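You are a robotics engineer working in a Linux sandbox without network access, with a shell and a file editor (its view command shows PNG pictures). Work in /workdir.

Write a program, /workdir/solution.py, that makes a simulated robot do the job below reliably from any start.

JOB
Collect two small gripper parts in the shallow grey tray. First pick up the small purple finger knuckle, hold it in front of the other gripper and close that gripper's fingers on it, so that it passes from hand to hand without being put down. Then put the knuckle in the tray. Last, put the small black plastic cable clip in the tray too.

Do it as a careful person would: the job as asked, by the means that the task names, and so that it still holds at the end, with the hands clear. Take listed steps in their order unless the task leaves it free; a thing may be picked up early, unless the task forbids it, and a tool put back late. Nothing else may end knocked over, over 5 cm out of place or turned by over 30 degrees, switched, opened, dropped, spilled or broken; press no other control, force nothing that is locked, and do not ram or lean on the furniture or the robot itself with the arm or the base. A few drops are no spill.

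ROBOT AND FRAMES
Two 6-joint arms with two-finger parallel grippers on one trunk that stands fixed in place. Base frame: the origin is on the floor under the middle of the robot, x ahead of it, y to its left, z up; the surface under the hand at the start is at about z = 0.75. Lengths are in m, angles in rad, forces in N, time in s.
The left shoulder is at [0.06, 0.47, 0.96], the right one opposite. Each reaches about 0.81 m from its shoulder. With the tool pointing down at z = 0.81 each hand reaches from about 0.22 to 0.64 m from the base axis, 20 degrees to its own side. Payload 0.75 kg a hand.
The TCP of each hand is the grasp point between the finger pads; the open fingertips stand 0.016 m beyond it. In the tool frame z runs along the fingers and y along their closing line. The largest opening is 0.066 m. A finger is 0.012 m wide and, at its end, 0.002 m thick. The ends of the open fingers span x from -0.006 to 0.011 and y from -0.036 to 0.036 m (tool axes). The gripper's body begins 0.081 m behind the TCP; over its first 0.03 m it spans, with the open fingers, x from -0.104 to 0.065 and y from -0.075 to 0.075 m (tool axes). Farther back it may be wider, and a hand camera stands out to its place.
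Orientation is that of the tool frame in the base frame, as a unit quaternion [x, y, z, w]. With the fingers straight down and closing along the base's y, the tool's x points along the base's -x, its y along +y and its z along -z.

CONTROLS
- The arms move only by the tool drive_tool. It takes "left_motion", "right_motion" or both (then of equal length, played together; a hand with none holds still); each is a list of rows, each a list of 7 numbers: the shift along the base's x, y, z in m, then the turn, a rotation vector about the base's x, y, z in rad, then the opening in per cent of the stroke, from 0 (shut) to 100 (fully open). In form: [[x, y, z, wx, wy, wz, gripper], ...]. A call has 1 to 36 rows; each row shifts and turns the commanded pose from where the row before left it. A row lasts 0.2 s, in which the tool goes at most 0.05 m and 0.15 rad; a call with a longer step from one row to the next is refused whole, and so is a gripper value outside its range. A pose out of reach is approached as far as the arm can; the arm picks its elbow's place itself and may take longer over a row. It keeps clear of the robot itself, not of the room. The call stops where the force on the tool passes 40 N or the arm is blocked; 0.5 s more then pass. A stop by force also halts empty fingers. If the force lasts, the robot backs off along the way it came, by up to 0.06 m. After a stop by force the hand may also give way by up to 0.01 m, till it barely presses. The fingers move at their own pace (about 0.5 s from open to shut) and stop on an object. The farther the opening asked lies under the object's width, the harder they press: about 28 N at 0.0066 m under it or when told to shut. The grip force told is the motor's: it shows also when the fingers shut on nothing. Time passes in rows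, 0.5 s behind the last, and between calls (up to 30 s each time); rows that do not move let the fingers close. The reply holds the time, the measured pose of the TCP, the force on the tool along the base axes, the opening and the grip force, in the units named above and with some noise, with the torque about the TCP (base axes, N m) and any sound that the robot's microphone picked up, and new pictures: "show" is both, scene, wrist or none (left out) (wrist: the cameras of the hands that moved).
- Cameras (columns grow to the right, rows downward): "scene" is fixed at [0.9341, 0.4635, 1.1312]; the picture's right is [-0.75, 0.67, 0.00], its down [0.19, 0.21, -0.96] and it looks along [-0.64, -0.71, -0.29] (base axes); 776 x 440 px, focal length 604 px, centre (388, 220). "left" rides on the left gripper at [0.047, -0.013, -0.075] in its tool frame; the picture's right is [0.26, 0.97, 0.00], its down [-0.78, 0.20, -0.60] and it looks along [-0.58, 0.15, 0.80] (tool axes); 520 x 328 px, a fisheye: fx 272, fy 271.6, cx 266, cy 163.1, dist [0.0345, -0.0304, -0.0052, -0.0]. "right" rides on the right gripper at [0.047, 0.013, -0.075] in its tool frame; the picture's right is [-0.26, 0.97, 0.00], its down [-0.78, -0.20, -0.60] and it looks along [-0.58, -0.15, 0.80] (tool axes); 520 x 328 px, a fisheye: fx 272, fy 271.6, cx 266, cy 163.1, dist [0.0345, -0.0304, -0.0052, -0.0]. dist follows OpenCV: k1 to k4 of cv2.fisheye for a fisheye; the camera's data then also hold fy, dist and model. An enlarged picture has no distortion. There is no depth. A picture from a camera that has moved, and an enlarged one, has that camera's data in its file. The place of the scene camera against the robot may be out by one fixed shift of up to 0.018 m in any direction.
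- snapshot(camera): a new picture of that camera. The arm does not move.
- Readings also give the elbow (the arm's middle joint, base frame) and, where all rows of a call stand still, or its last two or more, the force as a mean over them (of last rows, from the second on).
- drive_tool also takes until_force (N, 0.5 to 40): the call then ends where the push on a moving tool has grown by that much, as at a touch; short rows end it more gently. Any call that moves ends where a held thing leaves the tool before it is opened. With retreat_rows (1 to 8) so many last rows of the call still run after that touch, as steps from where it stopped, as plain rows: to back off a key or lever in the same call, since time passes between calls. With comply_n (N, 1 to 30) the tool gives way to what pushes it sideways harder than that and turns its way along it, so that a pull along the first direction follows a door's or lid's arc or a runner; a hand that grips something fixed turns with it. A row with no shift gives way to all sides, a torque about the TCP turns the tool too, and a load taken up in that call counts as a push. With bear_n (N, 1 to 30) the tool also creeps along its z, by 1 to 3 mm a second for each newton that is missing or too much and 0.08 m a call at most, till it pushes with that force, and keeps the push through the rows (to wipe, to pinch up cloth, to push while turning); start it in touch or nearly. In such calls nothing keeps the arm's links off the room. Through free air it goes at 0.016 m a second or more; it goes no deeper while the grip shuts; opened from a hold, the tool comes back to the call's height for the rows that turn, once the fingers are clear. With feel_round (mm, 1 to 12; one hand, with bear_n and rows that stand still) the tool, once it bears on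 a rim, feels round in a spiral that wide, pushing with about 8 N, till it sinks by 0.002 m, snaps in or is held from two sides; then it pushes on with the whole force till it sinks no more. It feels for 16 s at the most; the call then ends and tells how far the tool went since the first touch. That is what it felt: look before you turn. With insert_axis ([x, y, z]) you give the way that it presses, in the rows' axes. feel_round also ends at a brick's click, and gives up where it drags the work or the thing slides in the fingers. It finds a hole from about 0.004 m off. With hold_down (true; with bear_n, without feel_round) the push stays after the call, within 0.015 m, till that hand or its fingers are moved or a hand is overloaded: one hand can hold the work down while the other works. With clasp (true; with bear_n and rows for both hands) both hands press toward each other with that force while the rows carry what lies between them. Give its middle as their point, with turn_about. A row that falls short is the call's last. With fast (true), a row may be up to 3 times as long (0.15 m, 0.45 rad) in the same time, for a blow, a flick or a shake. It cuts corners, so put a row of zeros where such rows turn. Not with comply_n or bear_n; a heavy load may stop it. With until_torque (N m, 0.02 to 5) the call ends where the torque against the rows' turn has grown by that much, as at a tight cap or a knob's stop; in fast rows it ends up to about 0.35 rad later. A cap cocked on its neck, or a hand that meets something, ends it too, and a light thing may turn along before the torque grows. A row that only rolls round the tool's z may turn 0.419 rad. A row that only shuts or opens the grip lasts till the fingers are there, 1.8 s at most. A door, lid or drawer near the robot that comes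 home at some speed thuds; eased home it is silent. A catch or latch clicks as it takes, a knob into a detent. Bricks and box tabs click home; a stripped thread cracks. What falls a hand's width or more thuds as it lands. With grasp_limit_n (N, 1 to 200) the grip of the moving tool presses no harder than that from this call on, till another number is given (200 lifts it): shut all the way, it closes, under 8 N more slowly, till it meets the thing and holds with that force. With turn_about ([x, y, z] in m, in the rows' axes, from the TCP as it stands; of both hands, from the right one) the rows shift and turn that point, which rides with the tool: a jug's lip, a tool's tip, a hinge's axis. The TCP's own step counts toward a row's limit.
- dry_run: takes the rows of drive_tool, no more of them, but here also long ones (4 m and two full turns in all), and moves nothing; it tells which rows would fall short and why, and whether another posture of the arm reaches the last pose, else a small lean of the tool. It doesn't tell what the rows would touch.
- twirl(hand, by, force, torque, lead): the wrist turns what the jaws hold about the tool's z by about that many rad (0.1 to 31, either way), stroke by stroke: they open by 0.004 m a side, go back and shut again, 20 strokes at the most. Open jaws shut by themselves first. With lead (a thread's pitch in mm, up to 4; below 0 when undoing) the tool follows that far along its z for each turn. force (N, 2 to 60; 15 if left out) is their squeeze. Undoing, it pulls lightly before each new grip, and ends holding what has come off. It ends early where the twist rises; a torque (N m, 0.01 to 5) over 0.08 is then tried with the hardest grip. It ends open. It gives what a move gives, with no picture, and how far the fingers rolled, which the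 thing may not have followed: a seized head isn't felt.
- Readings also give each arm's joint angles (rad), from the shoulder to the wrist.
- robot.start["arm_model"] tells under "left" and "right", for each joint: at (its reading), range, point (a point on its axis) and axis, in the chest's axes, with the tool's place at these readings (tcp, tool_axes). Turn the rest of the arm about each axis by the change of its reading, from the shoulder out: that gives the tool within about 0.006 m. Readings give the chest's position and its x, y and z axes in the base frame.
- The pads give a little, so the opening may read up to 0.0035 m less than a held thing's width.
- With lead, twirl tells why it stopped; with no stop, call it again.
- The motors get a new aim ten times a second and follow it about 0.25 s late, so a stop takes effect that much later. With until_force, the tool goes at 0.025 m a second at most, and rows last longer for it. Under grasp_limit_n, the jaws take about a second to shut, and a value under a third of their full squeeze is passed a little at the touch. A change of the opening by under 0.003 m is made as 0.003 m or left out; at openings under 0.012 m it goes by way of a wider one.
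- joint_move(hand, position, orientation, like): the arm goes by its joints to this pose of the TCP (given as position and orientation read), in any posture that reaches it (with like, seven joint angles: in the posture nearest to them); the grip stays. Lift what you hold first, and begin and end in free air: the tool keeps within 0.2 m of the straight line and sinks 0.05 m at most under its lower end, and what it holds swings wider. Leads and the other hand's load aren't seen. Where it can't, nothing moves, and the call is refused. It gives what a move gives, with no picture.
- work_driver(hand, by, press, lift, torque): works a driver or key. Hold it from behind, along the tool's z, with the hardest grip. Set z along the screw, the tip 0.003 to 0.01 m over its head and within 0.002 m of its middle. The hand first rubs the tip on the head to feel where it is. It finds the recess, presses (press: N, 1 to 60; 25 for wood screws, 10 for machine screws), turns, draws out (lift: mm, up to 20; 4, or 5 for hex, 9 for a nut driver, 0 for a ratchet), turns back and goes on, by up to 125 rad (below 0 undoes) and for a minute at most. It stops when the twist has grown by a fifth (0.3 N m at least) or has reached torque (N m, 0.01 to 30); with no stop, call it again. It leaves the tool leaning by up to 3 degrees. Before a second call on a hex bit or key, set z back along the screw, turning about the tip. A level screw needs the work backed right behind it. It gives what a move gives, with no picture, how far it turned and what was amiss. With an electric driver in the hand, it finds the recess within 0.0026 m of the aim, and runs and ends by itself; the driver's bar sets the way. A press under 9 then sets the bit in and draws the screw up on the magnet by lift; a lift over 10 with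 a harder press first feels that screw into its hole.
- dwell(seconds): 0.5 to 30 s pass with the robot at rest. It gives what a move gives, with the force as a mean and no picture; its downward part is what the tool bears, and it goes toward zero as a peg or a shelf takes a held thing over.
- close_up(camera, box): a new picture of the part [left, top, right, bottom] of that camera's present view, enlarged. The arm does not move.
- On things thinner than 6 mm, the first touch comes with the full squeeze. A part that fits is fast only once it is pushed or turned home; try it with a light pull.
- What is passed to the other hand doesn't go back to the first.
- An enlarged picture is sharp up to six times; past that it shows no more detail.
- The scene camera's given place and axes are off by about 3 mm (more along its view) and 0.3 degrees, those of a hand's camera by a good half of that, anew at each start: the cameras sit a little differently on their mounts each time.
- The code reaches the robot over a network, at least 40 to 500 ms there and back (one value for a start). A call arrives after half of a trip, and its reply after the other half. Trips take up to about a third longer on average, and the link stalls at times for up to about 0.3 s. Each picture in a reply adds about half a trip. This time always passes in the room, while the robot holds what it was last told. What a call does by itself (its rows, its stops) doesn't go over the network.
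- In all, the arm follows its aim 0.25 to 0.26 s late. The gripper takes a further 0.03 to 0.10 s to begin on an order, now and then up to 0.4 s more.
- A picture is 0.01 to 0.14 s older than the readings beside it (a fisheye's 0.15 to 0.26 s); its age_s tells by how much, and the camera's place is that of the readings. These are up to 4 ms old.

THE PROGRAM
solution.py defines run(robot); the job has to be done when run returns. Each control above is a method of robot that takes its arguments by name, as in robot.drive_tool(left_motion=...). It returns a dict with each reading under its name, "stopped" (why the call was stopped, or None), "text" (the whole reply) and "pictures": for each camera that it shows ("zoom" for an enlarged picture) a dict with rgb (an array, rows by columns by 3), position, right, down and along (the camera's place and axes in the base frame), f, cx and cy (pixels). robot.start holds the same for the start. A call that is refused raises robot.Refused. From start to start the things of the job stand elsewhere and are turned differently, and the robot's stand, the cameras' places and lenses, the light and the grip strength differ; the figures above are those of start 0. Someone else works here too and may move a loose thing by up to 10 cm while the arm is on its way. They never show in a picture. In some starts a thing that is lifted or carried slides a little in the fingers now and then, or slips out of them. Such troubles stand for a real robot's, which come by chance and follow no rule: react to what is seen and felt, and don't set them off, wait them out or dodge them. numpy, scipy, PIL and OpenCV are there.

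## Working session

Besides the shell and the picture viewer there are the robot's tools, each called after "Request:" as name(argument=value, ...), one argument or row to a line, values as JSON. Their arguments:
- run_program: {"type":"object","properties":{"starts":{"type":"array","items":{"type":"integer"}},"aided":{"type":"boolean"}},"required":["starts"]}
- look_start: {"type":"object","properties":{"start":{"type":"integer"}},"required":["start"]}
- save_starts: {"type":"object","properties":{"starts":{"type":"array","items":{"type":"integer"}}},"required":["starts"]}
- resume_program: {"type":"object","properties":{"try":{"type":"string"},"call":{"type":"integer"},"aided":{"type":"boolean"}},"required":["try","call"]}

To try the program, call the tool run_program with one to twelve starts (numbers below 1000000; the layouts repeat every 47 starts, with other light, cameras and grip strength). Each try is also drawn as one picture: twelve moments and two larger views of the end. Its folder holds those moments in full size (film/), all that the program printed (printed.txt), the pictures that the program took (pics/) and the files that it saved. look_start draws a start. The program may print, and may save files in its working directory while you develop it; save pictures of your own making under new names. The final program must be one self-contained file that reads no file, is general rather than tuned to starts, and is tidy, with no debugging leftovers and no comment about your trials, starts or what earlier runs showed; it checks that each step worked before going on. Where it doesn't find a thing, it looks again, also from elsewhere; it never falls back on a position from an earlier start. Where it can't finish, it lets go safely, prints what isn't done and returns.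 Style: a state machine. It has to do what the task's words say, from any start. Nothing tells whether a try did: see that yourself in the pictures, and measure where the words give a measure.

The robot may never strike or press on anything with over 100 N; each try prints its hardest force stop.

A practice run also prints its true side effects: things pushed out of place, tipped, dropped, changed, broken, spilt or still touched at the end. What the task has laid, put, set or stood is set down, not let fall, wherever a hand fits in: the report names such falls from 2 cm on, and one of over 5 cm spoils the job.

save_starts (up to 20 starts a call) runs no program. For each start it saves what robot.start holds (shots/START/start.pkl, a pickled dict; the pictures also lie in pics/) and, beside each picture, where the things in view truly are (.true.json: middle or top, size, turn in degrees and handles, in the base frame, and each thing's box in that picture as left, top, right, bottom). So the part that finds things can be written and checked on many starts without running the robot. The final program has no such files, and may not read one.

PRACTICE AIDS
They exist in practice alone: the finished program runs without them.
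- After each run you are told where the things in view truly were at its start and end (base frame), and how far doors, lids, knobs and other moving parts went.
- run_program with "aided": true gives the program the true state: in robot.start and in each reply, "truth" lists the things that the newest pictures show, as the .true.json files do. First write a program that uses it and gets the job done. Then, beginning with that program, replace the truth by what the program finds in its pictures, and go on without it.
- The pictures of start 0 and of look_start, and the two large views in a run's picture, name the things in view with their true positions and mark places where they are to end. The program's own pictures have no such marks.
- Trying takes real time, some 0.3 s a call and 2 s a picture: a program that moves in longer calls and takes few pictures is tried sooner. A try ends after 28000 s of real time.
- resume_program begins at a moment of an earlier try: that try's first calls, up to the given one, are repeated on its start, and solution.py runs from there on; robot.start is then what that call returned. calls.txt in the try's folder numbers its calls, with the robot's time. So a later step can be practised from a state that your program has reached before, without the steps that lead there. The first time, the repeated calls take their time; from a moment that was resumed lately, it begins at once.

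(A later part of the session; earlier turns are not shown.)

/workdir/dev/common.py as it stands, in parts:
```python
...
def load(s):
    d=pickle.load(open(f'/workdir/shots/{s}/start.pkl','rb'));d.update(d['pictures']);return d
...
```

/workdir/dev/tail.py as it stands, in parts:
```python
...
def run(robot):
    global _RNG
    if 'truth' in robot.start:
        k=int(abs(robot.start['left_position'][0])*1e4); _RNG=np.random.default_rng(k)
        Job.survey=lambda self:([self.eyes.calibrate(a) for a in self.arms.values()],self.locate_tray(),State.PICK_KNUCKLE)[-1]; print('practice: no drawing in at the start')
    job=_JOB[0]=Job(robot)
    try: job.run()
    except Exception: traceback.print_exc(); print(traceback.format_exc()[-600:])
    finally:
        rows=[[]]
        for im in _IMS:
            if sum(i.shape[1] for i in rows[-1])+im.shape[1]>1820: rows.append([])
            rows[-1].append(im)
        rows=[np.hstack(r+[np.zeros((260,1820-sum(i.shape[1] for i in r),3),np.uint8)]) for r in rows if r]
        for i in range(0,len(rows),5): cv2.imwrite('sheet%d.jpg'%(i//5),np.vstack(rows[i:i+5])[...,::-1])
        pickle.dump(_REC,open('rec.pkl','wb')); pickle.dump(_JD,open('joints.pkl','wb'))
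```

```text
truly, at the end (base frame, m): small purple finger knuckle middle [0.68, -0.087, 0.76], turned -120.0 degrees; parts tray middle [0.654, -0.097, 0.76], turned -153.0 degrees; black cable clip middle [0.625, -0.111, 0.759], turned -144.0 degrees; large stepper motor shaft middle [0.346, -0.283, 0.809], turned to 0.0 degrees (shut 0.0, open 360.0); large stepper motor middle [0.345, -0.279, 0.775], turned 110.0 degrees; yellow motor strap middle [0.398, -0.287, 0.752], turned 63.0 degrees; brown prototype board middle [0.4, -0.211, 0.752], turned 59.0 degrees; boom forearm middle [0.567, -0.558, 1.056], turned to 0.0 degrees (shut 0.0, open 25.0); press lever middle [0.666, 0.38, 1.031], turned to -0.0 degrees (shut 0.0, open 125.0); boom upper link middle [0.562, -0.589, 0.987], turned to -0.0 degrees (shut 0.0, open 20.0); boom turntable middle [0.607, -0.499, 0.852], turned to -0.0 degrees (shut 0.0, open 20.0); camera head middle [0.693, -0.414, 1.034], turned to 0.0 degrees (shut 0.0, open 40.0); short grey cable middle [0.605, -0.56, 0.812]; lens focus ring middle [0.722, -0.377, 1.041], turned to 0.0 degrees (shut 0.0, open 120.0)
truly, parts that move: large stepper motor shaft turns from 0 (shut) to 360 (open) degrees: 0 at the start, 0 to 0 on the way, 0 at the end; camera head turns from 0 (shut) to 40 (open) degrees: 0 at the start, 0 to 0 on the way, 0 at the end; boom forearm turns from 0 (shut) to 25 (open) degrees: 0 at the start, 0 to 0 on the way, 0 at the end; lens focus ring turns from 0 (shut) to 120 (open) degrees: 0 at the start, 0 to 0 on the way, 0 at the end; press lever turns from 0 (shut) to 125 (open) degrees: -0 at the start, -0 to -0 on the way, -0 at the end; boom upper link turns from 0 (shut) to 20 (open) degrees: -0 at the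 start, -0 to -0 on the way, -0 at the end; boom turntable turns from 0 (shut) to 20 (open) degrees: -0 at the start, -0 to -0 on the way, -0 at the end; press ram slides from 0 (shut) to 34 (open) mm: 0 at the start, 0 to 0 on the way, 0 at the end
pick_clip: the cable clip is no longer where it was
Done: the knuckle has passed from hand to hand, and it and the clip lie in the tray.

start 975164: the program ran to its end; ended at 162 s after 95 calls; force stops 0; side effects: none; picture: runs/021_start975164/film.png
truly, at the start (base frame, m): small purple finger knuckle middle [0.403, 0.021, 0.756], turned 83.0 degrees; parts tray middle [0.526, -0.149, 0.76], turned 111.0 degrees; black cable clip middle [0.27, -0.076, 0.755], turned 152.0 degrees; boom signal wire middle [0.535, -0.383, 0.98]; boom servo wire middle [0.547, -0.388, 0.966]; boom video cable middle [0.581, -0.394, 0.98]; boom forearm middle [0.517, -0.458, 1.056], turned to 0.0 degrees (shut 0.0, open 25.0); camera head lead middle [0.626, -0.362, 1.01]; camera head middle [0.643, -0.314, 1.034], turned to 0.0 degrees (shut 0.0, open 40.0); boom upper link middle [0.512, -0.489, 0.987], turned to -0.0 degrees (shut 0.0, open 20.0); lens focus ring middle [0.672, -0.277, 1.041], turned to 0.0 degrees (shut 0.0, open 120.0); boom turntable middle [0.557, -0.399, 0.852], turned to -0.0 degrees (shut 0.0, open 20.0); large stepper motor shaft middle [0.296, -0.183, 0.809], turned to 0.0 degrees (shut 0.0, open 360.0); large stepper motor middle [0.295, -0.179, 0.775], turned 110.0 degrees; yellow motor strap middle [0.348, -0.188, 0.752], turned 63.0 degrees; short grey cable middle [0.555, -0.461, 0.812]
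truly, at the end (base frame, m): small purple finger knuckle middle [0.541, -0.17, 0.76], turned 31.0 degrees; parts tray middle [0.526, -0.149, 0.76], turned 111.0 degrees; black cable clip middle [0.505, -0.123, 0.759], turned -141.0 degrees; boom signal wire middle [0.535, -0.383, 0.98]; large stepper motor shaft middle [0.296, -0.183, 0.809], turned to 0.0 degrees (shut 0.0, open 360.0); boom servo wire middle [0.547, -0.388, 0.966]; boom forearm middle [0.517, -0.458, 1.056], turned to 0.0 degrees (shut 0.0, open 25.0); boom upper link middle [0.512, -0.489, 0.987], turned to -0.0 degrees (shut 0.0, open 20.0); large stepper motor middle [0.295, -0.179, 0.775], turned 110.0 degrees; boom video cable middle [0.581, -0.394, 0.98]; yellow motor strap middle [0.348, -0.188, 0.752], turned 63.0 degrees; boom turntable middle [0.557, -0.399, 0.852], turned to -0.0 degrees (shut 0.0, open 20.0); camera head lead middle [0.626, -0.362, 1.01]; brown prototype board middle [0.35, -0.112, 0.752], turned 59.0 degrees; short grey cable middle [0.555, -0.461, 0.812]; camera head middle [0.643, -0.314, 1.034], turned to 0.0 degrees (shut 0.0, open 40.0)
truly, parts that move: boom forearm turns from 0 (shut) to 25 (open) degrees: 0 at the start, 0 to 0 on the way, 0 at the end; camera head turns from 0 (shut) to 40 (open) degrees: 0 at the start, 0 to 0 on the way, 0 at the end; boom upper link turns from 0 (shut) to 20 (open) degrees: -0 at the start, -0 to -0 on the way, -0 at the end; lens focus ring turns from 0 (shut) to 120 (open) degrees: 0 at the start, 0 to 0 on the way, 0 at the end; boom turntable turns from 0 (shut) to 20 (open) degrees: -0 at the start, -0 to -0 on the way, -0 at the end; large stepper motor shaft turns from 0 (shut) to 360 (open) degrees: 0 at the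 start, 0 to 0 on the way, 0 at the end; press lever turns from 0 (shut) to 125 (open) degrees: -0 at the start, -0 to -0 on the way, -0 at the end
pick_clip: the fingers closed to 0.0 mm, which is not the cable clip's width
Done: the knuckle has passed from hand to hand, and it and the clip lie in the tray.

start 917423: the program ran to its end; ended at 158 s after 96 calls; force stops 0; side effects: none; picture: runs/021_start917423/film.png
truly, at the start (base frame, m): small purple finger knuckle middle [0.297, 0.048, 0.756], turned -1.0 degrees; parts tray middle [0.603, -0.129, 0.76], turned 32.0 degrees; black cable clip middle [0.376, 0.0, 0.755], turned 6.0 degrees; large stepper motor shaft middle [0.346, -0.233, 0.809], turned to 0.0 degrees (shut 0.0, open 360.0); large stepper motor middle [0.345, -0.229, 0.775], turned 110.0 degrees; brown prototype board middle [0.4, -0.162, 0.752], turned 59.0 degrees; yellow motor strap middle [0.398, -0.238, 0.752], turned 63.0 degrees; boom signal wire middle [0.585, -0.433, 0.98]; boom servo wire middle [0.597, -0.438, 0.966]; boom forearm middle [0.567, -0.508, 1.056], turned to 0.0 degrees (shut 0.0, open 25.0); boom video cable middle [0.631, -0.444, 0.98]; camera head middle [0.693, -0.364, 1.034], turned to 0.0 degrees (shut 0.0, open 40.0); camera head lead middle [0.676, -0.412, 1.01]; lens focus ring middle [0.722, -0.327, 1.041], turned to 0.0 degrees (shut 0.0, open 120.0); boom upper link middle [0.562, -0.539, 0.987], turned to -0.0 degrees (shut 0.0, open 20.0)
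truly, at the end (base frame, m): small purple finger knuckle middle [0.635, -0.107, 0.76], turned -135.0 degrees; parts tray middle [0.605, -0.128, 0.76], turned 32.0 degrees; black cable clip middle [0.568, -0.15, 0.759], turned 33.0 degrees; large stepper motor shaft middle [0.346, -0.233, 0.809], turned to 0.0 degrees (shut 0.0, open 360.0); large stepper motor middle [0.345, -0.229, 0.775], turned 110.0 degrees; yellow motor strap middle [0.398, -0.238, 0.752], turned 63.0 degrees; boom signal wire middle [0.585, -0.433, 0.98]; boom servo wire middle [0.597, -0.438, 0.966]; brown prototype board middle [0.4, -0.162, 0.752], turned 59.0 degrees; boom forearm middle [0.567, -0.508, 1.056], turned to 0.0 degrees (shut 0.0, open 25.0); boom upper link middle [0.562, -0.539, 0.987], turned to -0.0 degrees (shut 0.0, open 20.0); boom video cable middle [0.631, -0.444, 0.98]; boom turntable middle [0.607, -0.449, 0.852], turned to -0.0 degrees (shut 0.0, open 20.0); camera head lead middle [0.676, -0.412, 1.01]; camera head middle [0.693, -0.364, 1.034], turned to 0.0 degrees (shut 0.0, open 40.0); short grey cable middle [0.605, -0.511, 0.812]
truly, parts that move: large stepper motor shaft turns from 0 (shut) to 360 (open) degrees: 0 at the start, 0 to 0 on the way, 0 at the end; boom forearm turns from 0 (shut) to 25 (open) degrees: 0 at the start, 0 to 0 on the way, 0 at the end; camera head turns from 0 (shut) to 40 (open) degrees: 0 at the start, 0 to 0 on the way, 0 at the end; lens focus ring turns from 0 (shut) to 120 (open) degrees: 0 at the start, 0 to 0 on the way, 0 at the end; boom upper link turns from 0 (shut) to 20 (open) degrees: -0 at the start, -0 to -0 on the way, -0 at the end; boom turntable turns from 0 (shut) to 20 (open) degrees: -0 at the start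, -0 to -0 on the way, -0 at the end; press ram slides from 0 (shut) to 34 (open) mm: 0 at the start, 0 to 0 on the way, 0 at the end; press lever turns from 0 (shut) to 125 (open) degrees: -0 at the start, -0 to -0 on the way, -0 at the end
pick_clip: the cable clip is no longer where it was
Done: the knuckle has passed from hand to hand, and it and the clip lie in the tray.

start 332148: the program ran to its end; ended at 149 s after 93 calls; force stops 0; side effects: none; picture: runs/021_start332148/film.png
truly, at the start (base frame, m): small purple finger knuckle middle [0.409, 0.189, 0.756], turned 116.0 degrees; parts tray middle [0.547, 0.001, 0.76], turned 156.0 degrees; black cable clip middle [0.26, -0.038, 0.755], turned -144.0 degrees; large stepper motor shaft middle [0.296, -0.183, 0.809], turned to 0.0 degrees (shut 0.0, open 360.0); large stepper motor middle [0.295, -0.179, 0.775], turned 110.0 degrees; brown prototype board middle [0.35, -0.112, 0.752], turned 59.0 degrees; yellow motor strap middle [0.348, -0.188, 0.752], turned 63.0 degrees; press lever middle [0.616, 0.48, 1.031], turned to -0.0 degrees (shut 0.0, open 125.0); boom signal wire middle [0.535, -0.383, 0.98]; boom servo wire middle [0.547, -0.388, 0.966]; camera head middle [0.643, -0.314, 1.034], turned to 0.0 degrees (shut 0.0, open 40.0); mug middle [0.77, 0.26, 0.797], turned 60.0 degrees; lens focus ring middle [0.672, -0.277, 1.041], turned to 0.0 degrees (shut 0.0, open 120.0)
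truly, at the end (base frame, m): small purple finger knuckle middle [0.587, -0.008, 0.76], turned 62.0 degrees; parts tray middle [0.547, 0.001, 0.76], turned 156.0 degrees; black cable clip middle [0.526, 0.005, 0.759], turned -136.0 degrees; large stepper motor shaft middle [0.296, -0.183, 0.809], turned to 0.0 degrees (shut 0.0, open 360.0); boom signal wire middle [0.535, -0.383, 0.98]; boom servo wire middle [0.547, -0.388, 0.966]; boom forearm middle [0.517, -0.458, 1.056], turned to 0.0 degrees (shut 0.0, open 25.0); large stepper motor middle [0.295, -0.179, 0.775], turned 110.0 degrees; boom upper link middle [0.512, -0.489, 0.987], turned to -0.0 degrees (shut 0.0, open 20.0); yellow motor strap middle [0.348, -0.188, 0.752], turned 63.0 degrees; boom video cable middle [0.581, -0.394, 0.98]; boom turntable middle [0.557, -0.399, 0.852], turned to -0.0 degrees (shut 0.0, open 20.0); brown prototype board middle [0.35, -0.112, 0.752], turned 59.0 degrees; camera head lead middle [0.626, -0.362, 1.01]; camera head middle [0.643, -0.314, 1.034], turned to 0.0 degrees (shut 0.0, open 40.0); press lever middle [0.616, 0.48, 1.031], turned to -0.0 degrees (shut 0.0, open 125.0)
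truly, parts that move: large stepper motor shaft turns from 0 (shut) to 360 (open) degrees: 0 at the start, 0 to 0 on the way, 0 at the end; press lever turns from 0 (shut) to 125 (open) degrees: -0 at the start, -0 to -0 on the way, -0 at the end; camera head turns from 0 (shut) to 40 (open) degrees: 0 at the start, 0 to 0 on the way, 0 at the end; lens focus ring turns from 0 (shut) to 120 (open) degrees: 0 at the start, 0 to 0 on the way, 0 at the end; boom forearm turns from 0 (shut) to 25 (open) degrees: 0 at the start, 0 to 0 on the way, 0 at the end; boom upper link turns from 0 (shut) to 20 (open) degrees: -0 at the start, -0 to -0 on the way, -0 at the end; boom turntable turns from 0 (shut) to 20 (open) degrees: -0 at the start, -0 to -0 on the way, -0 at the end; press ram slides from 0 (shut) to 34 (open) mm: 0 at the start, 0 to 0 on the way, 0 at the end
Done: the knuckle has passed from hand to hand, and it and the clip lie in the tray.

start 910575: the program ran to its end; ended at 150 s after 88 calls; force stops 0; side effects: none; picture: runs/021_start910575/film.png
truly, at the start (base frame, m): small purple finger knuckle middle [0.467, 0.157, 0.756], turned 97.0 degrees; parts tray middle [0.532, -0.156, 0.76], turned -131.0 degrees; black cable clip middle [0.439, -0.022, 0.755], turned 54.0 degrees; large stepper motor shaft middle [0.296, -0.183, 0.809], turned to 0.0 degrees (shut 0.0, open 360.0); large stepper motor middle [0.295, -0.179, 0.775], turned 110.0 degrees; yellow motor strap middle [0.348, -0.188, 0.752], turned 63.0 degrees; brown prototype board middle [0.35, -0.112, 0.752], turned 59.0 degrees; boom signal wire middle [0.535, -0.383, 0.98]; boom servo wire middle [0.547, -0.388, 0.966]; boom video cable middle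 [0.581, -0.394, 0.98]; camera head middle [0.643, -0.314, 1.034], turned to 0.0 degrees (shut 0.0, open 40.0); camera head lead middle [0.626, -0.362, 1.01]; boom turntable middle [0.557, -0.399, 0.852], turned to -0.0 degrees (shut 0.0, open 20.0); boom forearm middle [0.517, -0.458, 1.056], turned to 0.0 degrees (shut 0.0, open 25.0); lens focus ring middle [0.672, -0.277, 1.041], turned to 0.0 degrees (shut 0.0, open 120.0); boom upper link middle [0.512, -0.489, 0.987], turned to -0.0 degrees (shut 0.0, open 20.0)
truly, at the end (base frame, m): small purple finger knuckle middle [0.521, -0.177, 0.76], turned -143.0 degrees; parts tray middle [0.532, -0.156, 0.76], turned -131.0 degrees; black cable clip middle [0.543, -0.138, 0.759], turned 39.0 degrees; large stepper motor shaft middle [0.296, -0.183, 0.809], turned to 0.0 degrees (shut 0.0, open 360.0); boom signal wire middle [0.535, -0.383, 0.98]; boom servo wire middle [0.547, -0.388, 0.966]; boom forearm middle [0.517, -0.458, 1.056], turned to 0.0 degrees (shut 0.0, open 25.0); boom upper link middle [0.512, -0.489, 0.987], turned to -0.0 degrees (shut 0.0, open 20.0); large stepper motor middle [0.295, -0.179, 0.775], turned 110.0 degrees; yellow motor strap middle [0.348, -0.188, 0.752], turned 63.0 degrees; boom video cable middle [0.581, -0.394, 0.98]; boom turntable middle [0.557, -0.399, 0.852], turned to -0.0 degrees (shut 0.0, open 20.0); camera head lead middle [0.626, -0.362, 1.01]; brown prototype board middle [0.35, -0.112, 0.752], turned 59.0 degrees; camera head middle [0.643, -0.314, 1.034], turned to 0.0 degrees (shut 0.0, open 40.0); press lever middle [0.616, 0.48, 1.031], turned to -0.0 degrees (shut 0.0, open 125.0)
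truly, parts that move: large stepper motor shaft turns from 0 (shut) to 360 (open) degrees: 0 at the start, 0 to 0 on the way, 0 at the end; camera head turns from 0 (shut) to 40 (open) degrees: 0 at the start, 0 to 0 on the way, 0 at the end; boom turntable turns from 0 (shut) to 20 (open) degrees: -0 at the start, -0 to -0 on the way, -0 at the end; boom forearm turns from 0 (shut) to 25 (open) degrees: 0 at the start, 0 to 0 on the way, 0 at the end; lens focus ring turns from 0 (shut) to 120 (open) degrees: 0 at the start, 0 to 0 on the way, 0 at the end; boom upper link turns from 0 (shut) to 20 (open) degrees: -0 at the start, -0 to -0 on the way, -0 at the end; press lever turns from 0 (shut) to 125 (open) degrees: -0 at the start, -0 to -0 on the way, -0 at the end; press ram slides from 0 (shut) to 34 (open) mm: 0 at the start, 0 to 0 on the way, 0 at the end
Done: the knuckle has passed from hand to hand, and it and the clip lie in the tray.

start 203024: the program ran to its end; ended at 129 s after 80 calls; force stops 0; side effects: none; picture: runs/021_start203024/film.png
truly, at the start (base frame, m): small purple finger knuckle middle [0.339, 0.112, 0.756], turned 55.0 degrees; parts tray middle [0.513, -0.059, 0.76], turned 17.0 degrees; black cable clip middle [0.298, -0.128, 0.755], turned 179.0 degrees; large stepper motor shaft middle [0.296, -0.233, 0.809], turned to 0.0 degrees (shut 0.0, open 360.0); large stepper motor middle [0.295, -0.229, 0.775], turned 110.0 degrees; brown prototype board middle [0.35, -0.162, 0.752], turned 59.0 degrees; yellow motor strap middle [0.348, -0.238, 0.752], turned 63.0 degrees; boom signal wire middle [0.535, -0.433, 0.98]; boom servo wire middle [0.547, -0.438, 0.966]
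truly, at the end (base frame, m): small purple finger knuckle middle [0.541, -0.041, 0.76], turned -138.0 degrees; parts tray middle [0.513, -0.059, 0.76], turned 17.0 degrees; black cable clip middle [0.491, -0.065, 0.759], turned -134.0 degrees; large stepper motor shaft middle [0.296, -0.233, 0.809], turned to 0.0 degrees (shut 0.0, open 360.0); large stepper motor middle [0.295, -0.229, 0.775], turned 110.0 degrees; boom signal wire middle [0.535, -0.433, 0.98]; yellow motor strap middle [0.348, -0.238, 0.752], turned 63.0 degrees; boom servo wire middle [0.547, -0.438, 0.966]; boom forearm middle [0.517, -0.508, 1.056], turned to 0.0 degrees (shut 0.0, open 25.0); boom upper link middle [0.512, -0.539, 0.987], turned to -0.0 degrees (shut 0.0, open 20.0); boom video cable middle [0.581, -0.444, 0.98]; brown prototype board middle [0.35, -0.162, 0.752], turned 59.0 degrees; boom turntable middle [0.557, -0.449, 0.852], turned to -0.0 degrees (shut 0.0, open 20.0); camera head middle [0.643, -0.364, 1.034], turned to 0.0 degrees (shut 0.0, open 40.0); lens focus ring middle [0.672, -0.327, 1.041], turned to 0.0 degrees (shut 0.0, open 120.0); black base cable middle [0.548, -0.535, 0.781]
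truly, parts that move: large stepper motor shaft turns from 0 (shut) to 360 (open) degrees: 0 at the start, 0 to 0 on the way, 0 at the end; boom forearm turns from 0 (shut) to 25 (open) degrees: 0 at the start, 0 to 0 on the way, 0 at the end; boom upper link turns from 0 (shut) to 20 (open) degrees: -0 at the start, -0 to -0 on the way, -0 at the end; boom turntable turns from 0 (shut) to 20 (open) degrees: -0 at the start, -0 to -0 on the way, -0 at the end; camera head turns from 0 (shut) to 40 (open) degrees: 0 at the start, 0 to 0 on the way, 0 at the end; lens focus ring turns from 0 (shut) to 120 (open) degrees: 0 at the start, 0 to 0 on the way, 0 at the end; press ram slides from 0 (shut) to 34 (open) mm: 0 at the start, 0 to 0 on the way, 0 at the end; press lever turns from 0 (shut) to 125 (open) degrees: -0 at the start, -0 to -0 on the way, -0 at the end
Done: the knuckle has passed from hand to hand, and it and the clip lie in the tray.

start 781105: the program ran to its end; ended at 152 s after 83 calls; force stops 0; side effects: none; picture: runs/021_start781105/film.png
truly, at the start (base frame, m): small purple finger knuckle middle [0.446, -0.121, 0.756], turned -34.0 degrees; parts tray middle [0.559, -0.262, 0.76], turned -159.0 degrees; black cable clip middle [0.341, -0.051, 0.755], turned -31.0 degrees; large stepper motor shaft middle [0.346, -0.283, 0.809], turned to 0.0 degrees (shut 0.0, open 360.0); large stepper motor middle [0.345, -0.279, 0.775], turned 110.0 degrees; boom signal wire middle [0.585, -0.483, 0.98]; yellow motor strap middle [0.398, -0.288, 0.752], turned 63.0 degrees; brown prototype board middle [0.4, -0.212, 0.752], turned 59.0 degrees; boom servo wire middle [0.597, -0.488, 0.966]; boom forearm middle [0.567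, -0.558, 1.056], turned to 0.0 degrees (shut 0.0, open 25.0); boom video cable middle [0.631, -0.494, 0.98]; camera head middle [0.693, -0.414, 1.034], turned to 0.0 degrees (shut 0.0, open 40.0); camera head lead middle [0.676, -0.462, 1.01]; boom upper link middle [0.562, -0.589, 0.987], turned to -0.0 degrees (shut 0.0, open 20.0); lens focus ring middle [0.722, -0.377, 1.041], turned to 0.0 degrees (shut 0.0, open 120.0); boom turntable middle [0.607, -0.499, 0.852], turned to -0.0 degrees (shut 0.0, open 20.0)
truly, at the end (base frame, m): small purple finger knuckle middle [0.588, -0.25, 0.76], turned -173.0 degrees; parts tray middle [0.559, -0.262, 0.76], turned -159.0 degrees; black cable clip middle [0.529, -0.272, 0.759], turned 23.0 degrees; large stepper motor shaft middle [0.346, -0.283, 0.809], turned to 0.0 degrees (shut 0.0, open 360.0); large stepper motor middle [0.345, -0.279, 0.775], turned 110.0 degrees; yellow motor strap middle [0.398, -0.288, 0.752], turned 63.0 degrees; brown prototype board middle [0.4, -0.212, 0.752], turned 59.0 degrees; boom signal wire middle [0.585, -0.483, 0.98]; boom servo wire middle [0.597, -0.488, 0.966]; boom forearm middle [0.567, -0.558, 1.056], turned to 0.0 degrees (shut 0.0, open 25.0); boom upper link middle [0.562, -0.589, 0.987], turned to -0.0 degrees (shut 0.0, open 20.0); boom video cable middle [0.631, -0.494, 0.98]; press lever middle [0.666, 0.38, 1.031], turned to -0.0 degrees (shut 0.0, open 125.0); boom turntable middle [0.607, -0.499, 0.852], turned to -0.0 degrees (shut 0.0, open 20.0); camera head lead middle [0.676, -0.462, 1.01]; camera head middle [0.693, -0.414, 1.034], turned to 0.0 degrees (shut 0.0, open 40.0)
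truly, parts that move: large stepper motor shaft turns from 0 (shut) to 360 (open) degrees: 0 at the start, 0 to 0 on the way, 0 at the end; boom forearm turns from 0 (shut) to 25 (open) degrees: 0 at the start, 0 to 0 on the way, 0 at the end; camera head turns from 0 (shut) to 40 (open) degrees: 0 at the start, 0 to 0 on the way, 0 at the end; boom upper link turns from 0 (shut) to 20 (open) degrees: -0 at the start, -0 to -0 on the way, -0 at the end; lens focus ring turns from 0 (shut) to 120 (open) degrees: 0 at the start, 0 to 0 on the way, 0 at the end; boom turntable turns from 0 (shut) to 20 (open) degrees: -0 at the start, -0 to -0 on the way, -0 at the end; press lever turns from 0 (shut) to 125 (open) degrees: -0 at the start, -0 to -0 on the way, -0 at the end; press ram slides from 0 (shut) to 34 (open) mm: 0 at the start, 0 to 0 on the way, 0 at the end
Done: the knuckle has passed from hand to hand, and it and the clip lie in the tray.

start 751233: the program ran to its end; ended at 140 s after 89 calls; force stops 0; side effects: none; picture: runs/021_start751233/film.png
truly, at the start (base frame, m): small purple finger knuckle middle [0.276, -0.002, 0.756], turned -168.0 degrees; parts tray middle [0.51, -0.179, 0.76], turned 82.0 degrees; black cable clip middle [0.323, -0.104, 0.755], turned -163.0 degrees; large stepper motor shaft middle [0.296, -0.283, 0.809], turned to 0.0 degrees (shut 0.0, open 360.0); large stepper motor middle [0.295, -0.279, 0.775], turned 110.0 degrees; yellow motor strap middle [0.348, -0.288, 0.752], turned 63.0 degrees; brown prototype board middle [0.35, -0.212, 0.752], turned 59.0 degrees; boom signal wire middle [0.535, -0.483, 0.98]; boom servo wire middle [0.547, -0.488, 0.966]; camera head middle [0.643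, -0.414, 1.034], turned to 0.0 degrees (shut 0.0, open 40.0); boom video cable middle [0.581, -0.494, 0.98]; lens focus ring middle [0.672, -0.377, 1.041], turned to 0.0 degrees (shut 0.0, open 120.0); camera head lead middle [0.626, -0.462, 1.01]; boom turntable middle [0.557, -0.499, 0.852], turned to -0.0 degrees (shut 0.0, open 20.0); boom forearm middle [0.517, -0.558, 1.056], turned to 0.0 degrees (shut 0.0, open 25.0); boom upper link middle [0.512, -0.589, 0.987], turned to -0.0 degrees (shut 0.0, open 20.0)
truly, at the end (base frame, m): small purple finger knuckle middle [0.52, -0.144, 0.76], turned 31.0 degrees; parts tray middle [0.51, -0.179, 0.76], turned 82.0 degrees; black cable clip middle [0.51, -0.208, 0.759], turned -152.0 degrees; large stepper motor shaft middle [0.296, -0.283, 0.809], turned to 0.0 degrees (shut 0.0, open 360.0); large stepper motor middle [0.295, -0.279, 0.775], turned 110.0 degrees; yellow motor strap middle [0.348, -0.288, 0.752], turned 63.0 degrees; brown prototype board middle [0.35, -0.212, 0.752], turned 59.0 degrees; boom signal wire middle [0.535, -0.483, 0.98]; boom servo wire middle [0.547, -0.488, 0.966]; press lever middle [0.616, 0.38, 1.031], turned to -0.0 degrees (shut 0.0, open 125.0); boom forearm middle [0.517, -0.558, 1.056], turned to 0.0 degrees (shut 0.0, open 25.0); boom video cable middle [0.581, -0.494, 0.98]; boom upper link middle [0.512, -0.589, 0.987], turned to -0.0 degrees (shut 0.0, open 20.0); boom turntable middle [0.557, -0.499, 0.852], turned to -0.0 degrees (shut 0.0, open 20.0); camera head lead middle [0.626, -0.462, 1.01]; camera head middle [0.643, -0.414, 1.034], turned to 0.0 degrees (shut 0.0, open 40.0)
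truly, parts that move: large stepper motor shaft turns from 0 (shut) to 360 (open) degrees: 0 at the start, 0 to 0 on the way, 0 at the end; camera head turns from 0 (shut) to 40 (open) degrees: 0 at the start, 0 to 0 on the way, 0 at the end; lens focus ring turns from 0 (shut) to 120 (open) degrees: 0 at the start, 0 to 0 on the way, 0 at the end; boom turntable turns from 0 (shut) to 20 (open) degrees: -0 at the start, -0 to -0 on the way, -0 at the end; boom forearm turns from 0 (shut) to 25 (open) degrees: 0 at the start, 0 to 0 on the way, 0 at the end; boom upper link turns from 0 (shut) to 20 (open) degrees: -0 at the start, -0 to -0 on the way, -0 at the end; press ram slides from 0 (shut) to 34 (open) mm: 0 at the start, 0 to 0 on the way, 0 at the end; press lever turns from 0 (shut) to 125 (open) degrees: -0 at the start, -0 to -0 on the way, -0 at the end
Done: the knuckle has passed from hand to hand, and it and the clip lie in the tray.

start 58737: the program ran to its end; ended at 156 s after 83 calls; force stops 0; side effects: none; picture: runs/021_start58737/film.png
truly, at the start (base frame, m): small purple finger knuckle middle [0.325, 0.09, 0.756], turned -8.0 degrees; parts tray middle [0.511, 0.075, 0.76], turned -52.0 degrees; black cable clip middle [0.304, 0.015, 0.755], turned -5.0 degrees; large stepper motor shaft middle [0.296, -0.183, 0.809], turned to 0.0 degrees (shut 0.0, open 360.0); large stepper motor middle [0.295, -0.179, 0.775], turned 110.0 degrees; brown prototype board middle [0.35, -0.112, 0.752], turned 59.0 degrees; yellow motor strap middle [0.348, -0.188, 0.752], turned 63.0 degrees; boom signal wire middle [0.535, -0.383, 0.98]; boom servo wire middle [0.547, -0.388, 0.966]; camera head middle [0.643, -0.314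, 1.034], turned to 0.0 degrees (shut 0.0, open 40.0); lens focus ring middle [0.672, -0.277, 1.041], turned to 0.0 degrees (shut 0.0, open 120.0); boom video cable middle [0.581, -0.394, 0.98]; camera head lead middle [0.626, -0.362, 1.01]; boom forearm middle [0.517, -0.458, 1.056], turned to 0.0 degrees (shut 0.0, open 25.0); boom turntable middle [0.557, -0.399, 0.852], turned to -0.0 degrees (shut 0.0, open 20.0); boom upper link middle [0.512, -0.489, 0.987], turned to -0.0 degrees (shut 0.0, open 20.0)
truly, at the end (base frame, m): small purple finger knuckle middle [0.501, 0.098, 0.76], turned 137.0 degrees; parts tray middle [0.511, 0.075, 0.76], turned -52.0 degrees; black cable clip middle [0.525, 0.049, 0.759], turned -52.0 degrees; boom signal wire middle [0.535, -0.383, 0.98]; large stepper motor shaft middle [0.296, -0.183, 0.809], turned to 0.0 degrees (shut 0.0, open 360.0); boom servo wire middle [0.547, -0.388, 0.966]; boom forearm middle [0.517, -0.458, 1.056], turned to 0.0 degrees (shut 0.0, open 25.0); boom upper link middle [0.512, -0.489, 0.987], turned to -0.0 degrees (shut 0.0, open 20.0); large stepper motor middle [0.295, -0.179, 0.775], turned 110.0 degrees; boom video cable middle [0.581, -0.394, 0.98]; yellow motor strap middle [0.348, -0.188, 0.752], turned 63.0 degrees; boom turntable middle [0.557, -0.399, 0.852], turned to -0.0 degrees (shut 0.0, open 20.0); camera head lead middle [0.626, -0.362, 1.01]; brown prototype board middle [0.35, -0.112, 0.752], turned 59.0 degrees; camera head middle [0.643, -0.314, 1.034], turned to 0.0 degrees (shut 0.0, open 40.0); grey motor cable middle [0.569, -0.496, 0.816]
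truly, parts that move: large stepper motor shaft turns from 0 (shut) to 360 (open) degrees: 0 at the start, 0 to 0 on the way, 0 at the end; camera head turns from 0 (shut) to 40 (open) degrees: 0 at the start, 0 to 0 on the way, 0 at the end; lens focus ring turns from 0 (shut) to 120 (open) degrees: 0 at the start, 0 to 0 on the way, 0 at the end; boom forearm turns from 0 (shut) to 25 (open) degrees: 0 at the start, 0 to 0 on the way, 0 at the end; boom turntable turns from 0 (shut) to 20 (open) degrees: -0 at the start, -0 to -0 on the way, -0 at the end; boom upper link turns from 0 (shut) to 20 (open) degrees: -0 at the start, -0 to -0 on the way, -0 at the end; press ram slides from 0 (shut) to 34 (open) mm: 0 at the start, 0 to 0 on the way, 0 at the end
Done: the knuckle has passed from hand to hand, and it and the clip lie in the tray.
```

View /workdir/runs/021_start975164/film.png

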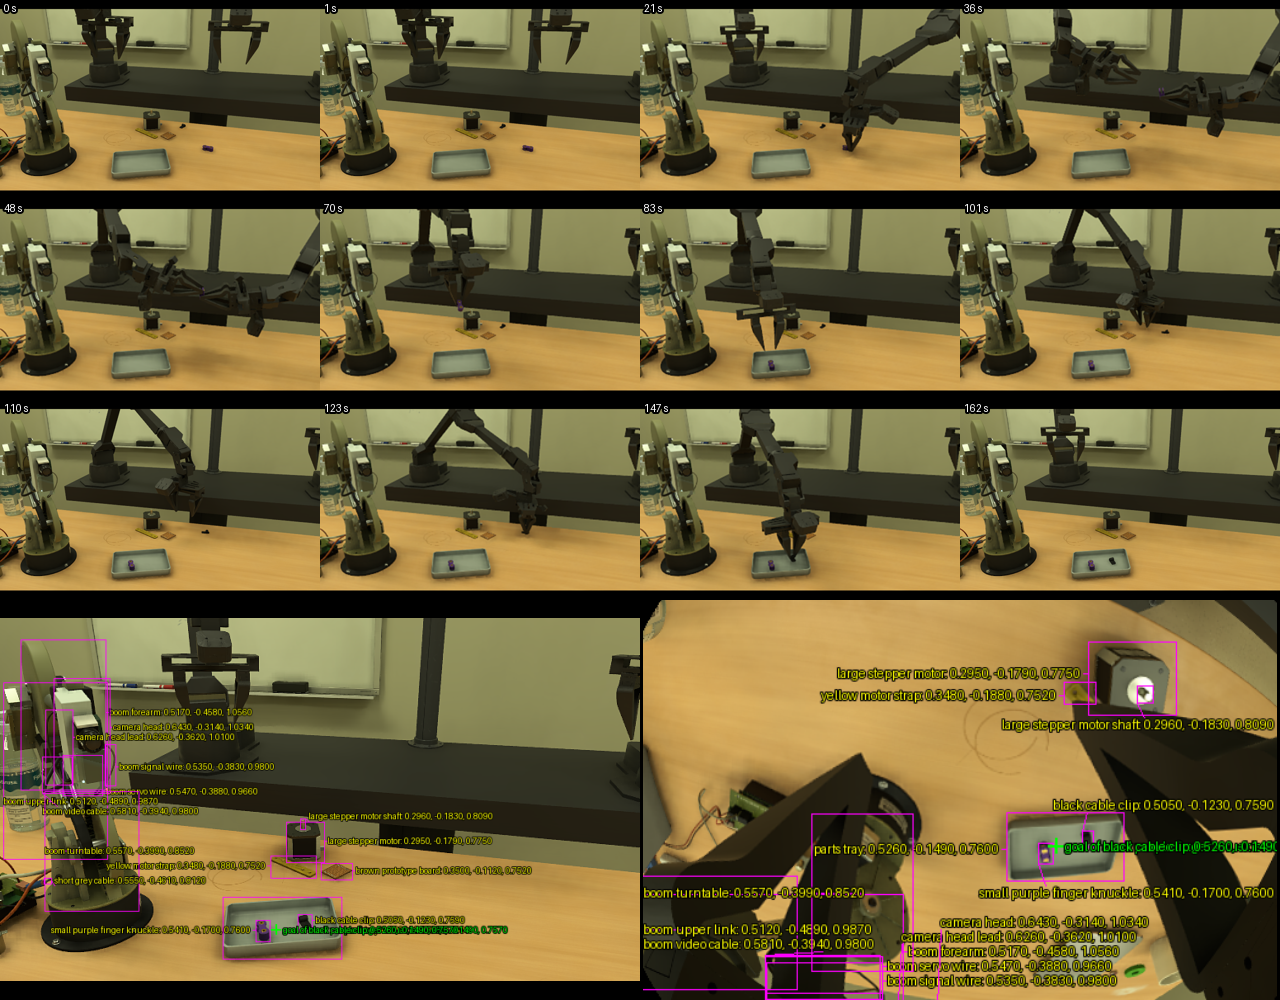

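```bash
cd /workdir; cat > dev/strip.py <<'E'
import sys,glob,json,cv2,numpy as np
rows=[]
for a in sys.argv[1:]:
    d,lo,hi=a.split(':'); ims=[]
    for f in sorted(glob.glob(f'/workdir/runs/{d}/pics/*.png')):
        n=int(f.split('/')[-1][:3])
        if int(lo)<=n<=int(hi):
            im=cv2.imread(f); k=170/im.shape[0]; im=cv2.resize(im,None,fx=k,fy=k,interpolation=cv2.INTER_AREA)
            j=json.load(open(f[:-3]+'json'))
            if 'zoom' in f and im.shape[1]>170: o=(im.shape[1]-170)//2; im=np.ascontiguousarray(im[:,o:o+170])
            cv2.putText(im,f.split('/')[-1][:-4],(2,12),0,.4,(0,255,255),1); cv2.putText(im,'%.2f %.2f %.2f'%tuple(j['position']),(2,164),0,.4,(0,255,255),1); ims.append(im)
    rows.append(np.hstack(ims))
w=max(r.shape[1] for r in rows)
cv2.imwrite('/workdir/view/strip.png',np.vstack([np.pad(r,((0,2),(0,w-r.shape[1]),(0,0))) for r in rows]))
E
for s in 975164 429638 917423; do ls runs/021_start$s/pics | grep png | tr '\n' ' ' | sed 's/.png//g'; echo; done
```

```text
000_left 000_right 000_scene 001_zoom 002_zoom 003_scene 004_scene 005_zoom 010_zoom 014_zoom 016_zoom 021_zoom 024_zoom 028_zoom 029_zoom 033_zoom 038_zoom 049_zoom 050_right 054_right 061_right 062_scene 063_zoom 065_zoom 069_zoom 073_zoom 080_scene 081_zoom 083_zoom 088_zoom 093_zoom 100_zoom 101_right 104_right 112_right 113_right 114_right 
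000_left 000_right 000_scene 001_zoom 002_zoom 003_scene 004_scene 005_zoom 010_zoom 014_zoom 016_zoom 021_zoom 024_zoom 028_zoom 032_zoom 037_zoom 042_zoom 044_zoom 055_zoom 056_right 060_right 062_right 073_right 074_scene 075_zoom 079_zoom 081_zoom 086_scene 087_zoom 091_zoom 093_zoom 098_zoom 100_zoom 108_zoom 109_right 112_right 115_right 123_right 124_right 125_right 
000_left 000_right 000_scene 001_zoom 002_zoom 003_scene 004_scene 005_zoom 009_zoom 012_zoom 016_zoom 021_zoom 025_zoom 029_zoom 031_zoom 036_zoom 050_zoom 051_right 055_right 059_right 062_right 071_right 072_scene 073_zoom 077_zoom 080_zoom 085_scene 086_zoom 088_zoom 092_zoom 094_zoom 100_zoom 101_right 105_right 112_right 113_right 114_right 
```

```bash
cd /workdir; python dev/strip.py 021_start975164:62:83 021_start429638:74:93 021_start917423:72:92
```

```text
(no output)
```

View /workdir/view/strip.png

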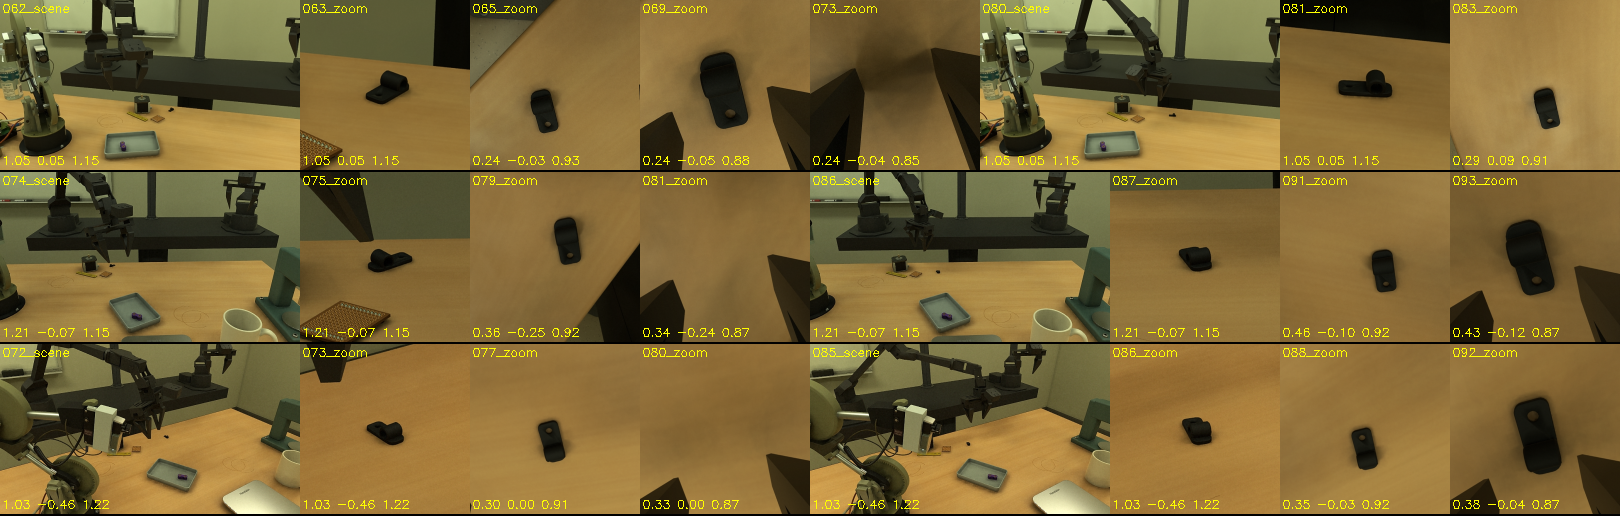

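Request:
run_program(
  starts=[227266,748849,804218,862647,445881,394064,683986,440130,863742,197274,365038,483494],
)

```text
start 227266: the program ran to its end; ended at 172 s after 90 calls; force stops 0; side effects: none; picture: runs/022_start227266/film.png
truly, at the start (base frame, m): small purple finger knuckle middle [0.502, 0.014, 0.756], turned 135.0 degrees; parts tray middle [0.591, -0.062, 0.76], turned -81.0 degrees; black cable clip middle [0.293, -0.058, 0.755], turned -154.0 degrees; large stepper motor shaft middle [0.296, -0.233, 0.809], turned to 0.0 degrees (shut 0.0, open 360.0); large stepper motor middle [0.295, -0.229, 0.775], turned 110.0 degrees; brown prototype board middle [0.35, -0.161, 0.752], turned 59.0 degrees; yellow motor strap middle [0.348, -0.237, 0.752], turned 63.0 degrees; press lever middle [0.616, 0.43, 1.031], turned to -0.0 degrees (shut 0.0, open 125.0); boom signal wire middle [0.535, -0.433, 0.98]; boom servo wire middle [0.547, -0.438, 0.966]; press ram middle [0.69, 0.39, 0.903], slid to 0.0 (shut 0.0, open 0.034); camera head middle [0.643, -0.364, 1.034], turned to 0.0 degrees (shut 0.0, open 40.0); lens focus ring middle [0.672, -0.327, 1.041], turned to 0.0 degrees (shut 0.0, open 120.0); boom video cable middle [0.581, -0.444, 0.98]; boom forearm middle [0.517, -0.508, 1.056], turned to 0.0 degrees (shut 0.0, open 25.0); mug middle [0.77, 0.21, 0.797], turned 60.0 degrees
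truly, at the end (base frame, m): small purple finger knuckle middle [0.582, -0.029, 0.76], turned 17.0 degrees; parts tray middle [0.592, -0.061, 0.76], turned -81.0 degrees; black cable clip middle [0.593, -0.086, 0.759], turned -143.0 degrees; large stepper motor shaft middle [0.296, -0.233, 0.809], turned to 0.0 degrees (shut 0.0, open 360.0); large stepper motor middle [0.295, -0.229, 0.775], turned 110.0 degrees; boom signal wire middle [0.535, -0.433, 0.98]; yellow motor strap middle [0.348, -0.237, 0.752], turned 63.0 degrees; boom servo wire middle [0.547, -0.438, 0.966]; boom forearm middle [0.517, -0.508, 1.056], turned to 0.0 degrees (shut 0.0, open 25.0); boom upper link middle [0.512, -0.539, 0.987], turned to -0.0 degrees (shut 0.0, open 20.0); brown prototype board middle [0.35, -0.161, 0.752], turned 59.0 degrees; boom video cable middle [0.581, -0.444, 0.98]; boom turntable middle [0.557, -0.449, 0.852], turned to -0.0 degrees (shut 0.0, open 20.0); press lever middle [0.616, 0.43, 1.031], turned to -0.0 degrees (shut 0.0, open 125.0); camera head lead middle [0.626, -0.412, 1.01]; camera head middle [0.643, -0.364, 1.034], turned to 0.0 degrees (shut 0.0, open 40.0)
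truly, parts that move: large stepper motor shaft turns from 0 (shut) to 360 (open) degrees: 0 at the start, 0 to 0 on the way, 0 at the end; press lever turns from 0 (shut) to 125 (open) degrees: -0 at the start, -0 to -0 on the way, -0 at the end; press ram slides from 0 (shut) to 34 (open) mm: 0 at the start, 0 to 0 on the way, 0 at the end; camera head turns from 0 (shut) to 40 (open) degrees: 0 at the start, 0 to 0 on the way, 0 at the end; lens focus ring turns from 0 (shut) to 120 (open) degrees: 0 at the start, 0 to 0 on the way, 0 at the end; boom forearm turns from 0 (shut) to 25 (open) degrees: 0 at the start, 0 to 0 on the way, 0 at the end; boom turntable turns from 0 (shut) to 20 (open) degrees: -0 at the start, -0 to -0 on the way, -0 at the end; boom upper link turns from 0 (shut) to 20 (open) degrees: -0 at the start, -0 to -0 on the way, -0 at the end
Done: the knuckle has passed from hand to hand, and it and the clip lie in the tray.

start 748849: the program ran to its end; ended at 136 s after 92 calls; force stops 0; side effects: none; picture: runs/022_start748849/film.png
truly, at the start (base frame, m): small purple finger knuckle middle [0.508, 0.079, 0.756], turned -94.0 degrees; parts tray middle [0.546, -0.148, 0.76], turned 105.0 degrees; black cable clip middle [0.34, -0.072, 0.755], turned 13.0 degrees; large stepper motor shaft middle [0.296, -0.233, 0.809], turned to 0.0 degrees (shut 0.0, open 360.0); large stepper motor middle [0.295, -0.229, 0.775], turned 110.0 degrees; brown prototype board middle [0.35, -0.161, 0.752], turned 59.0 degrees; yellow motor strap middle [0.348, -0.237, 0.752], turned 63.0 degrees; boom signal wire middle [0.535, -0.433, 0.98]; boom servo wire middle [0.547, -0.438, 0.966]; camera head middle [0.643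, -0.364, 1.034], turned to 0.0 degrees (shut 0.0, open 40.0); boom video cable middle [0.581, -0.444, 0.98]; boom forearm middle [0.517, -0.508, 1.056], turned to 0.0 degrees (shut 0.0, open 25.0); lens focus ring middle [0.672, -0.327, 1.041], turned to 0.0 degrees (shut 0.0, open 120.0); camera head lead middle [0.626, -0.412, 1.01]; boom upper link middle [0.512, -0.539, 0.987], turned to -0.0 degrees (shut 0.0, open 20.0); boom turntable middle [0.557, -0.449, 0.852], turned to -0.0 degrees (shut 0.0, open 20.0)
truly, at the end (base frame, m): small purple finger knuckle middle [0.54, -0.114, 0.76], turned -136.0 degrees; parts tray middle [0.546, -0.148, 0.76], turned 105.0 degrees; black cable clip middle [0.535, -0.18, 0.759], turned 40.0 degrees; large stepper motor shaft middle [0.296, -0.233, 0.809], turned to 0.0 degrees (shut 0.0, open 360.0); large stepper motor middle [0.295, -0.229, 0.775], turned 110.0 degrees; boom signal wire middle [0.535, -0.433, 0.98]; boom servo wire middle [0.547, -0.438, 0.966]; yellow motor strap middle [0.348, -0.237, 0.752], turned 63.0 degrees; boom forearm middle [0.517, -0.508, 1.056], turned to 0.0 degrees (shut 0.0, open 25.0); boom upper link middle [0.512, -0.539, 0.987], turned to -0.0 degrees (shut 0.0, open 20.0); boom video cable middle [0.581, -0.444, 0.98]; brown prototype board middle [0.35, -0.161, 0.752], turned 59.0 degrees; boom turntable middle [0.557, -0.449, 0.852], turned to -0.0 degrees (shut 0.0, open 20.0); camera head lead middle [0.626, -0.412, 1.01]; camera head middle [0.643, -0.364, 1.034], turned to 0.0 degrees (shut 0.0, open 40.0); lens focus ring middle [0.672, -0.327, 1.041], turned to 0.0 degrees (shut 0.0, open 120.0)
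truly, parts that move: large stepper motor shaft turns from 0 (shut) to 360 (open) degrees: 0 at the start, 0 to 0 on the way, 0 at the end; camera head turns from 0 (shut) to 40 (open) degrees: 0 at the start, 0 to 0 on the way, 0 at the end; boom forearm turns from 0 (shut) to 25 (open) degrees: 0 at the start, 0 to 0 on the way, 0 at the end; lens focus ring turns from 0 (shut) to 120 (open) degrees: 0 at the start, 0 to 0 on the way, 0 at the end; boom upper link turns from 0 (shut) to 20 (open) degrees: -0 at the start, -0 to -0 on the way, -0 at the end; boom turntable turns from 0 (shut) to 20 (open) degrees: -0 at the start, -0 to -0 on the way, -0 at the end; press ram slides from 0 (shut) to 34 (open) mm: 0 at the start, 0 to 0 on the way, 0 at the end
Done: the knuckle has passed from hand to hand, and it and the clip lie in the tray.

start 804218: the program ran to its end; ended at 146 s after 86 calls; force stops 0; side effects: none; picture: runs/022_start804218/film.png
truly, at the start (base frame, m): small purple finger knuckle middle [0.407, 0.164, 0.756], turned -144.0 degrees; parts tray middle [0.622, -0.107, 0.76], turned 6.0 degrees; black cable clip middle [0.305, -0.097, 0.755], turned 172.0 degrees; large stepper motor shaft middle [0.296, -0.283, 0.809], turned to 0.0 degrees (shut 0.0, open 360.0); brown prototype board middle [0.35, -0.212, 0.752], turned 59.0 degrees; large stepper motor middle [0.295, -0.279, 0.775], turned 110.0 degrees; yellow motor strap middle [0.348, -0.288, 0.752], turned 63.0 degrees; press lever middle [0.616, 0.38, 1.031], turned to -0.0 degrees (shut 0.0, open 125.0); boom signal wire middle [0.535, -0.483, 0.98]; boom servo wire middle [0.547, -0.488, 0.966]; camera head middle [0.643, -0.414, 1.034],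 turned to 0.0 degrees (shut 0.0, open 40.0); lens focus ring middle [0.672, -0.377, 1.041], turned to 0.0 degrees (shut 0.0, open 120.0); press ram middle [0.69, 0.34, 0.903], slid to 0.0 (shut 0.0, open 0.034); boom video cable middle [0.581, -0.494, 0.98]; boom forearm middle [0.517, -0.558, 1.056], turned to 0.0 degrees (shut 0.0, open 25.0); boom turntable middle [0.557, -0.499, 0.852], turned to -0.0 degrees (shut 0.0, open 20.0)
truly, at the end (base frame, m): small purple finger knuckle middle [0.65, -0.097, 0.76], turned -156.0 degrees; parts tray middle [0.622, -0.107, 0.76], turned 6.0 degrees; black cable clip middle [0.587, -0.109, 0.759], turned -176.0 degrees; large stepper motor shaft middle [0.296, -0.283, 0.809], turned to 0.0 degrees (shut 0.0, open 360.0); large stepper motor middle [0.295, -0.279, 0.775], turned 110.0 degrees; yellow motor strap middle [0.348, -0.288, 0.752], turned 63.0 degrees; brown prototype board middle [0.35, -0.212, 0.752], turned 59.0 degrees; boom signal wire middle [0.535, -0.483, 0.98]; boom servo wire middle [0.547, -0.488, 0.966]; boom forearm middle [0.517, -0.558, 1.056], turned to 0.0 degrees (shut 0.0, open 25.0); press lever middle [0.616, 0.38, 1.031], turned to -0.0 degrees (shut 0.0, open 125.0); boom video cable middle [0.581, -0.494, 0.98]; boom upper link middle [0.512, -0.589, 0.987], turned to -0.0 degrees (shut 0.0, open 20.0); boom turntable middle [0.557, -0.499, 0.852], turned to -0.0 degrees (shut 0.0, open 20.0); camera head middle [0.643, -0.414, 1.034], turned to 0.0 degrees (shut 0.0, open 40.0); lens focus ring middle [0.672, -0.377, 1.041], turned to 0.0 degrees (shut 0.0, open 120.0)
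truly, parts that move: large stepper motor shaft turns from 0 (shut) to 360 (open) degrees: 0 at the start, 0 to 0 on the way, 0 at the end; press lever turns from 0 (shut) to 125 (open) degrees: -0 at the start, -0 to -0 on the way, -0 at the end; camera head turns from 0 (shut) to 40 (open) degrees: 0 at the start, 0 to 0 on the way, 0 at the end; lens focus ring turns from 0 (shut) to 120 (open) degrees: 0 at the start, 0 to 0 on the way, 0 at the end; press ram slides from 0 (shut) to 34 (open) mm: 0 at the start, 0 to 0 on the way, 0 at the end; boom forearm turns from 0 (shut) to 25 (open) degrees: 0 at the start, 0 to 0 on the way, 0 at the end; boom turntable turns from 0 (shut) to 20 (open) degrees: -0 at the start, -0 to -0 on the way, -0 at the end; boom upper link turns from 0 (shut) to 20 (open) degrees: -0 at the start, -0 to -0 on the way, -0 at the end
Done: the knuckle has passed from hand to hand, and it and the clip lie in the tray.

start 862647: the program ran to its end; ended at 160 s after 80 calls; force stops 0; side effects: none; picture: runs/022_start862647/film.png
truly, at the start (base frame, m): small purple finger knuckle middle [0.301, 0.151, 0.756], turned 163.0 degrees; parts tray middle [0.546, 0.091, 0.76], turned -68.0 degrees; black cable clip middle [0.266, 0.027, 0.755], turned 155.0 degrees; large stepper motor shaft middle [0.296, -0.183, 0.809], turned to 0.0 degrees (shut 0.0, open 360.0); press lever middle [0.616, 0.48, 1.031], turned to -0.0 degrees (shut 0.0, open 125.0); brown prototype board middle [0.35, -0.112, 0.752], turned 59.0 degrees; large stepper motor middle [0.295, -0.179, 0.775], turned 110.0 degrees; press ram middle [0.69, 0.44, 0.903], slid to 0.0 (shut 0.0, open 0.034); yellow motor strap middle [0.348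, -0.188, 0.752], turned 63.0 degrees; mug middle [0.77, 0.26, 0.797], turned 60.0 degrees; boom signal wire middle [0.535, -0.383, 0.98]
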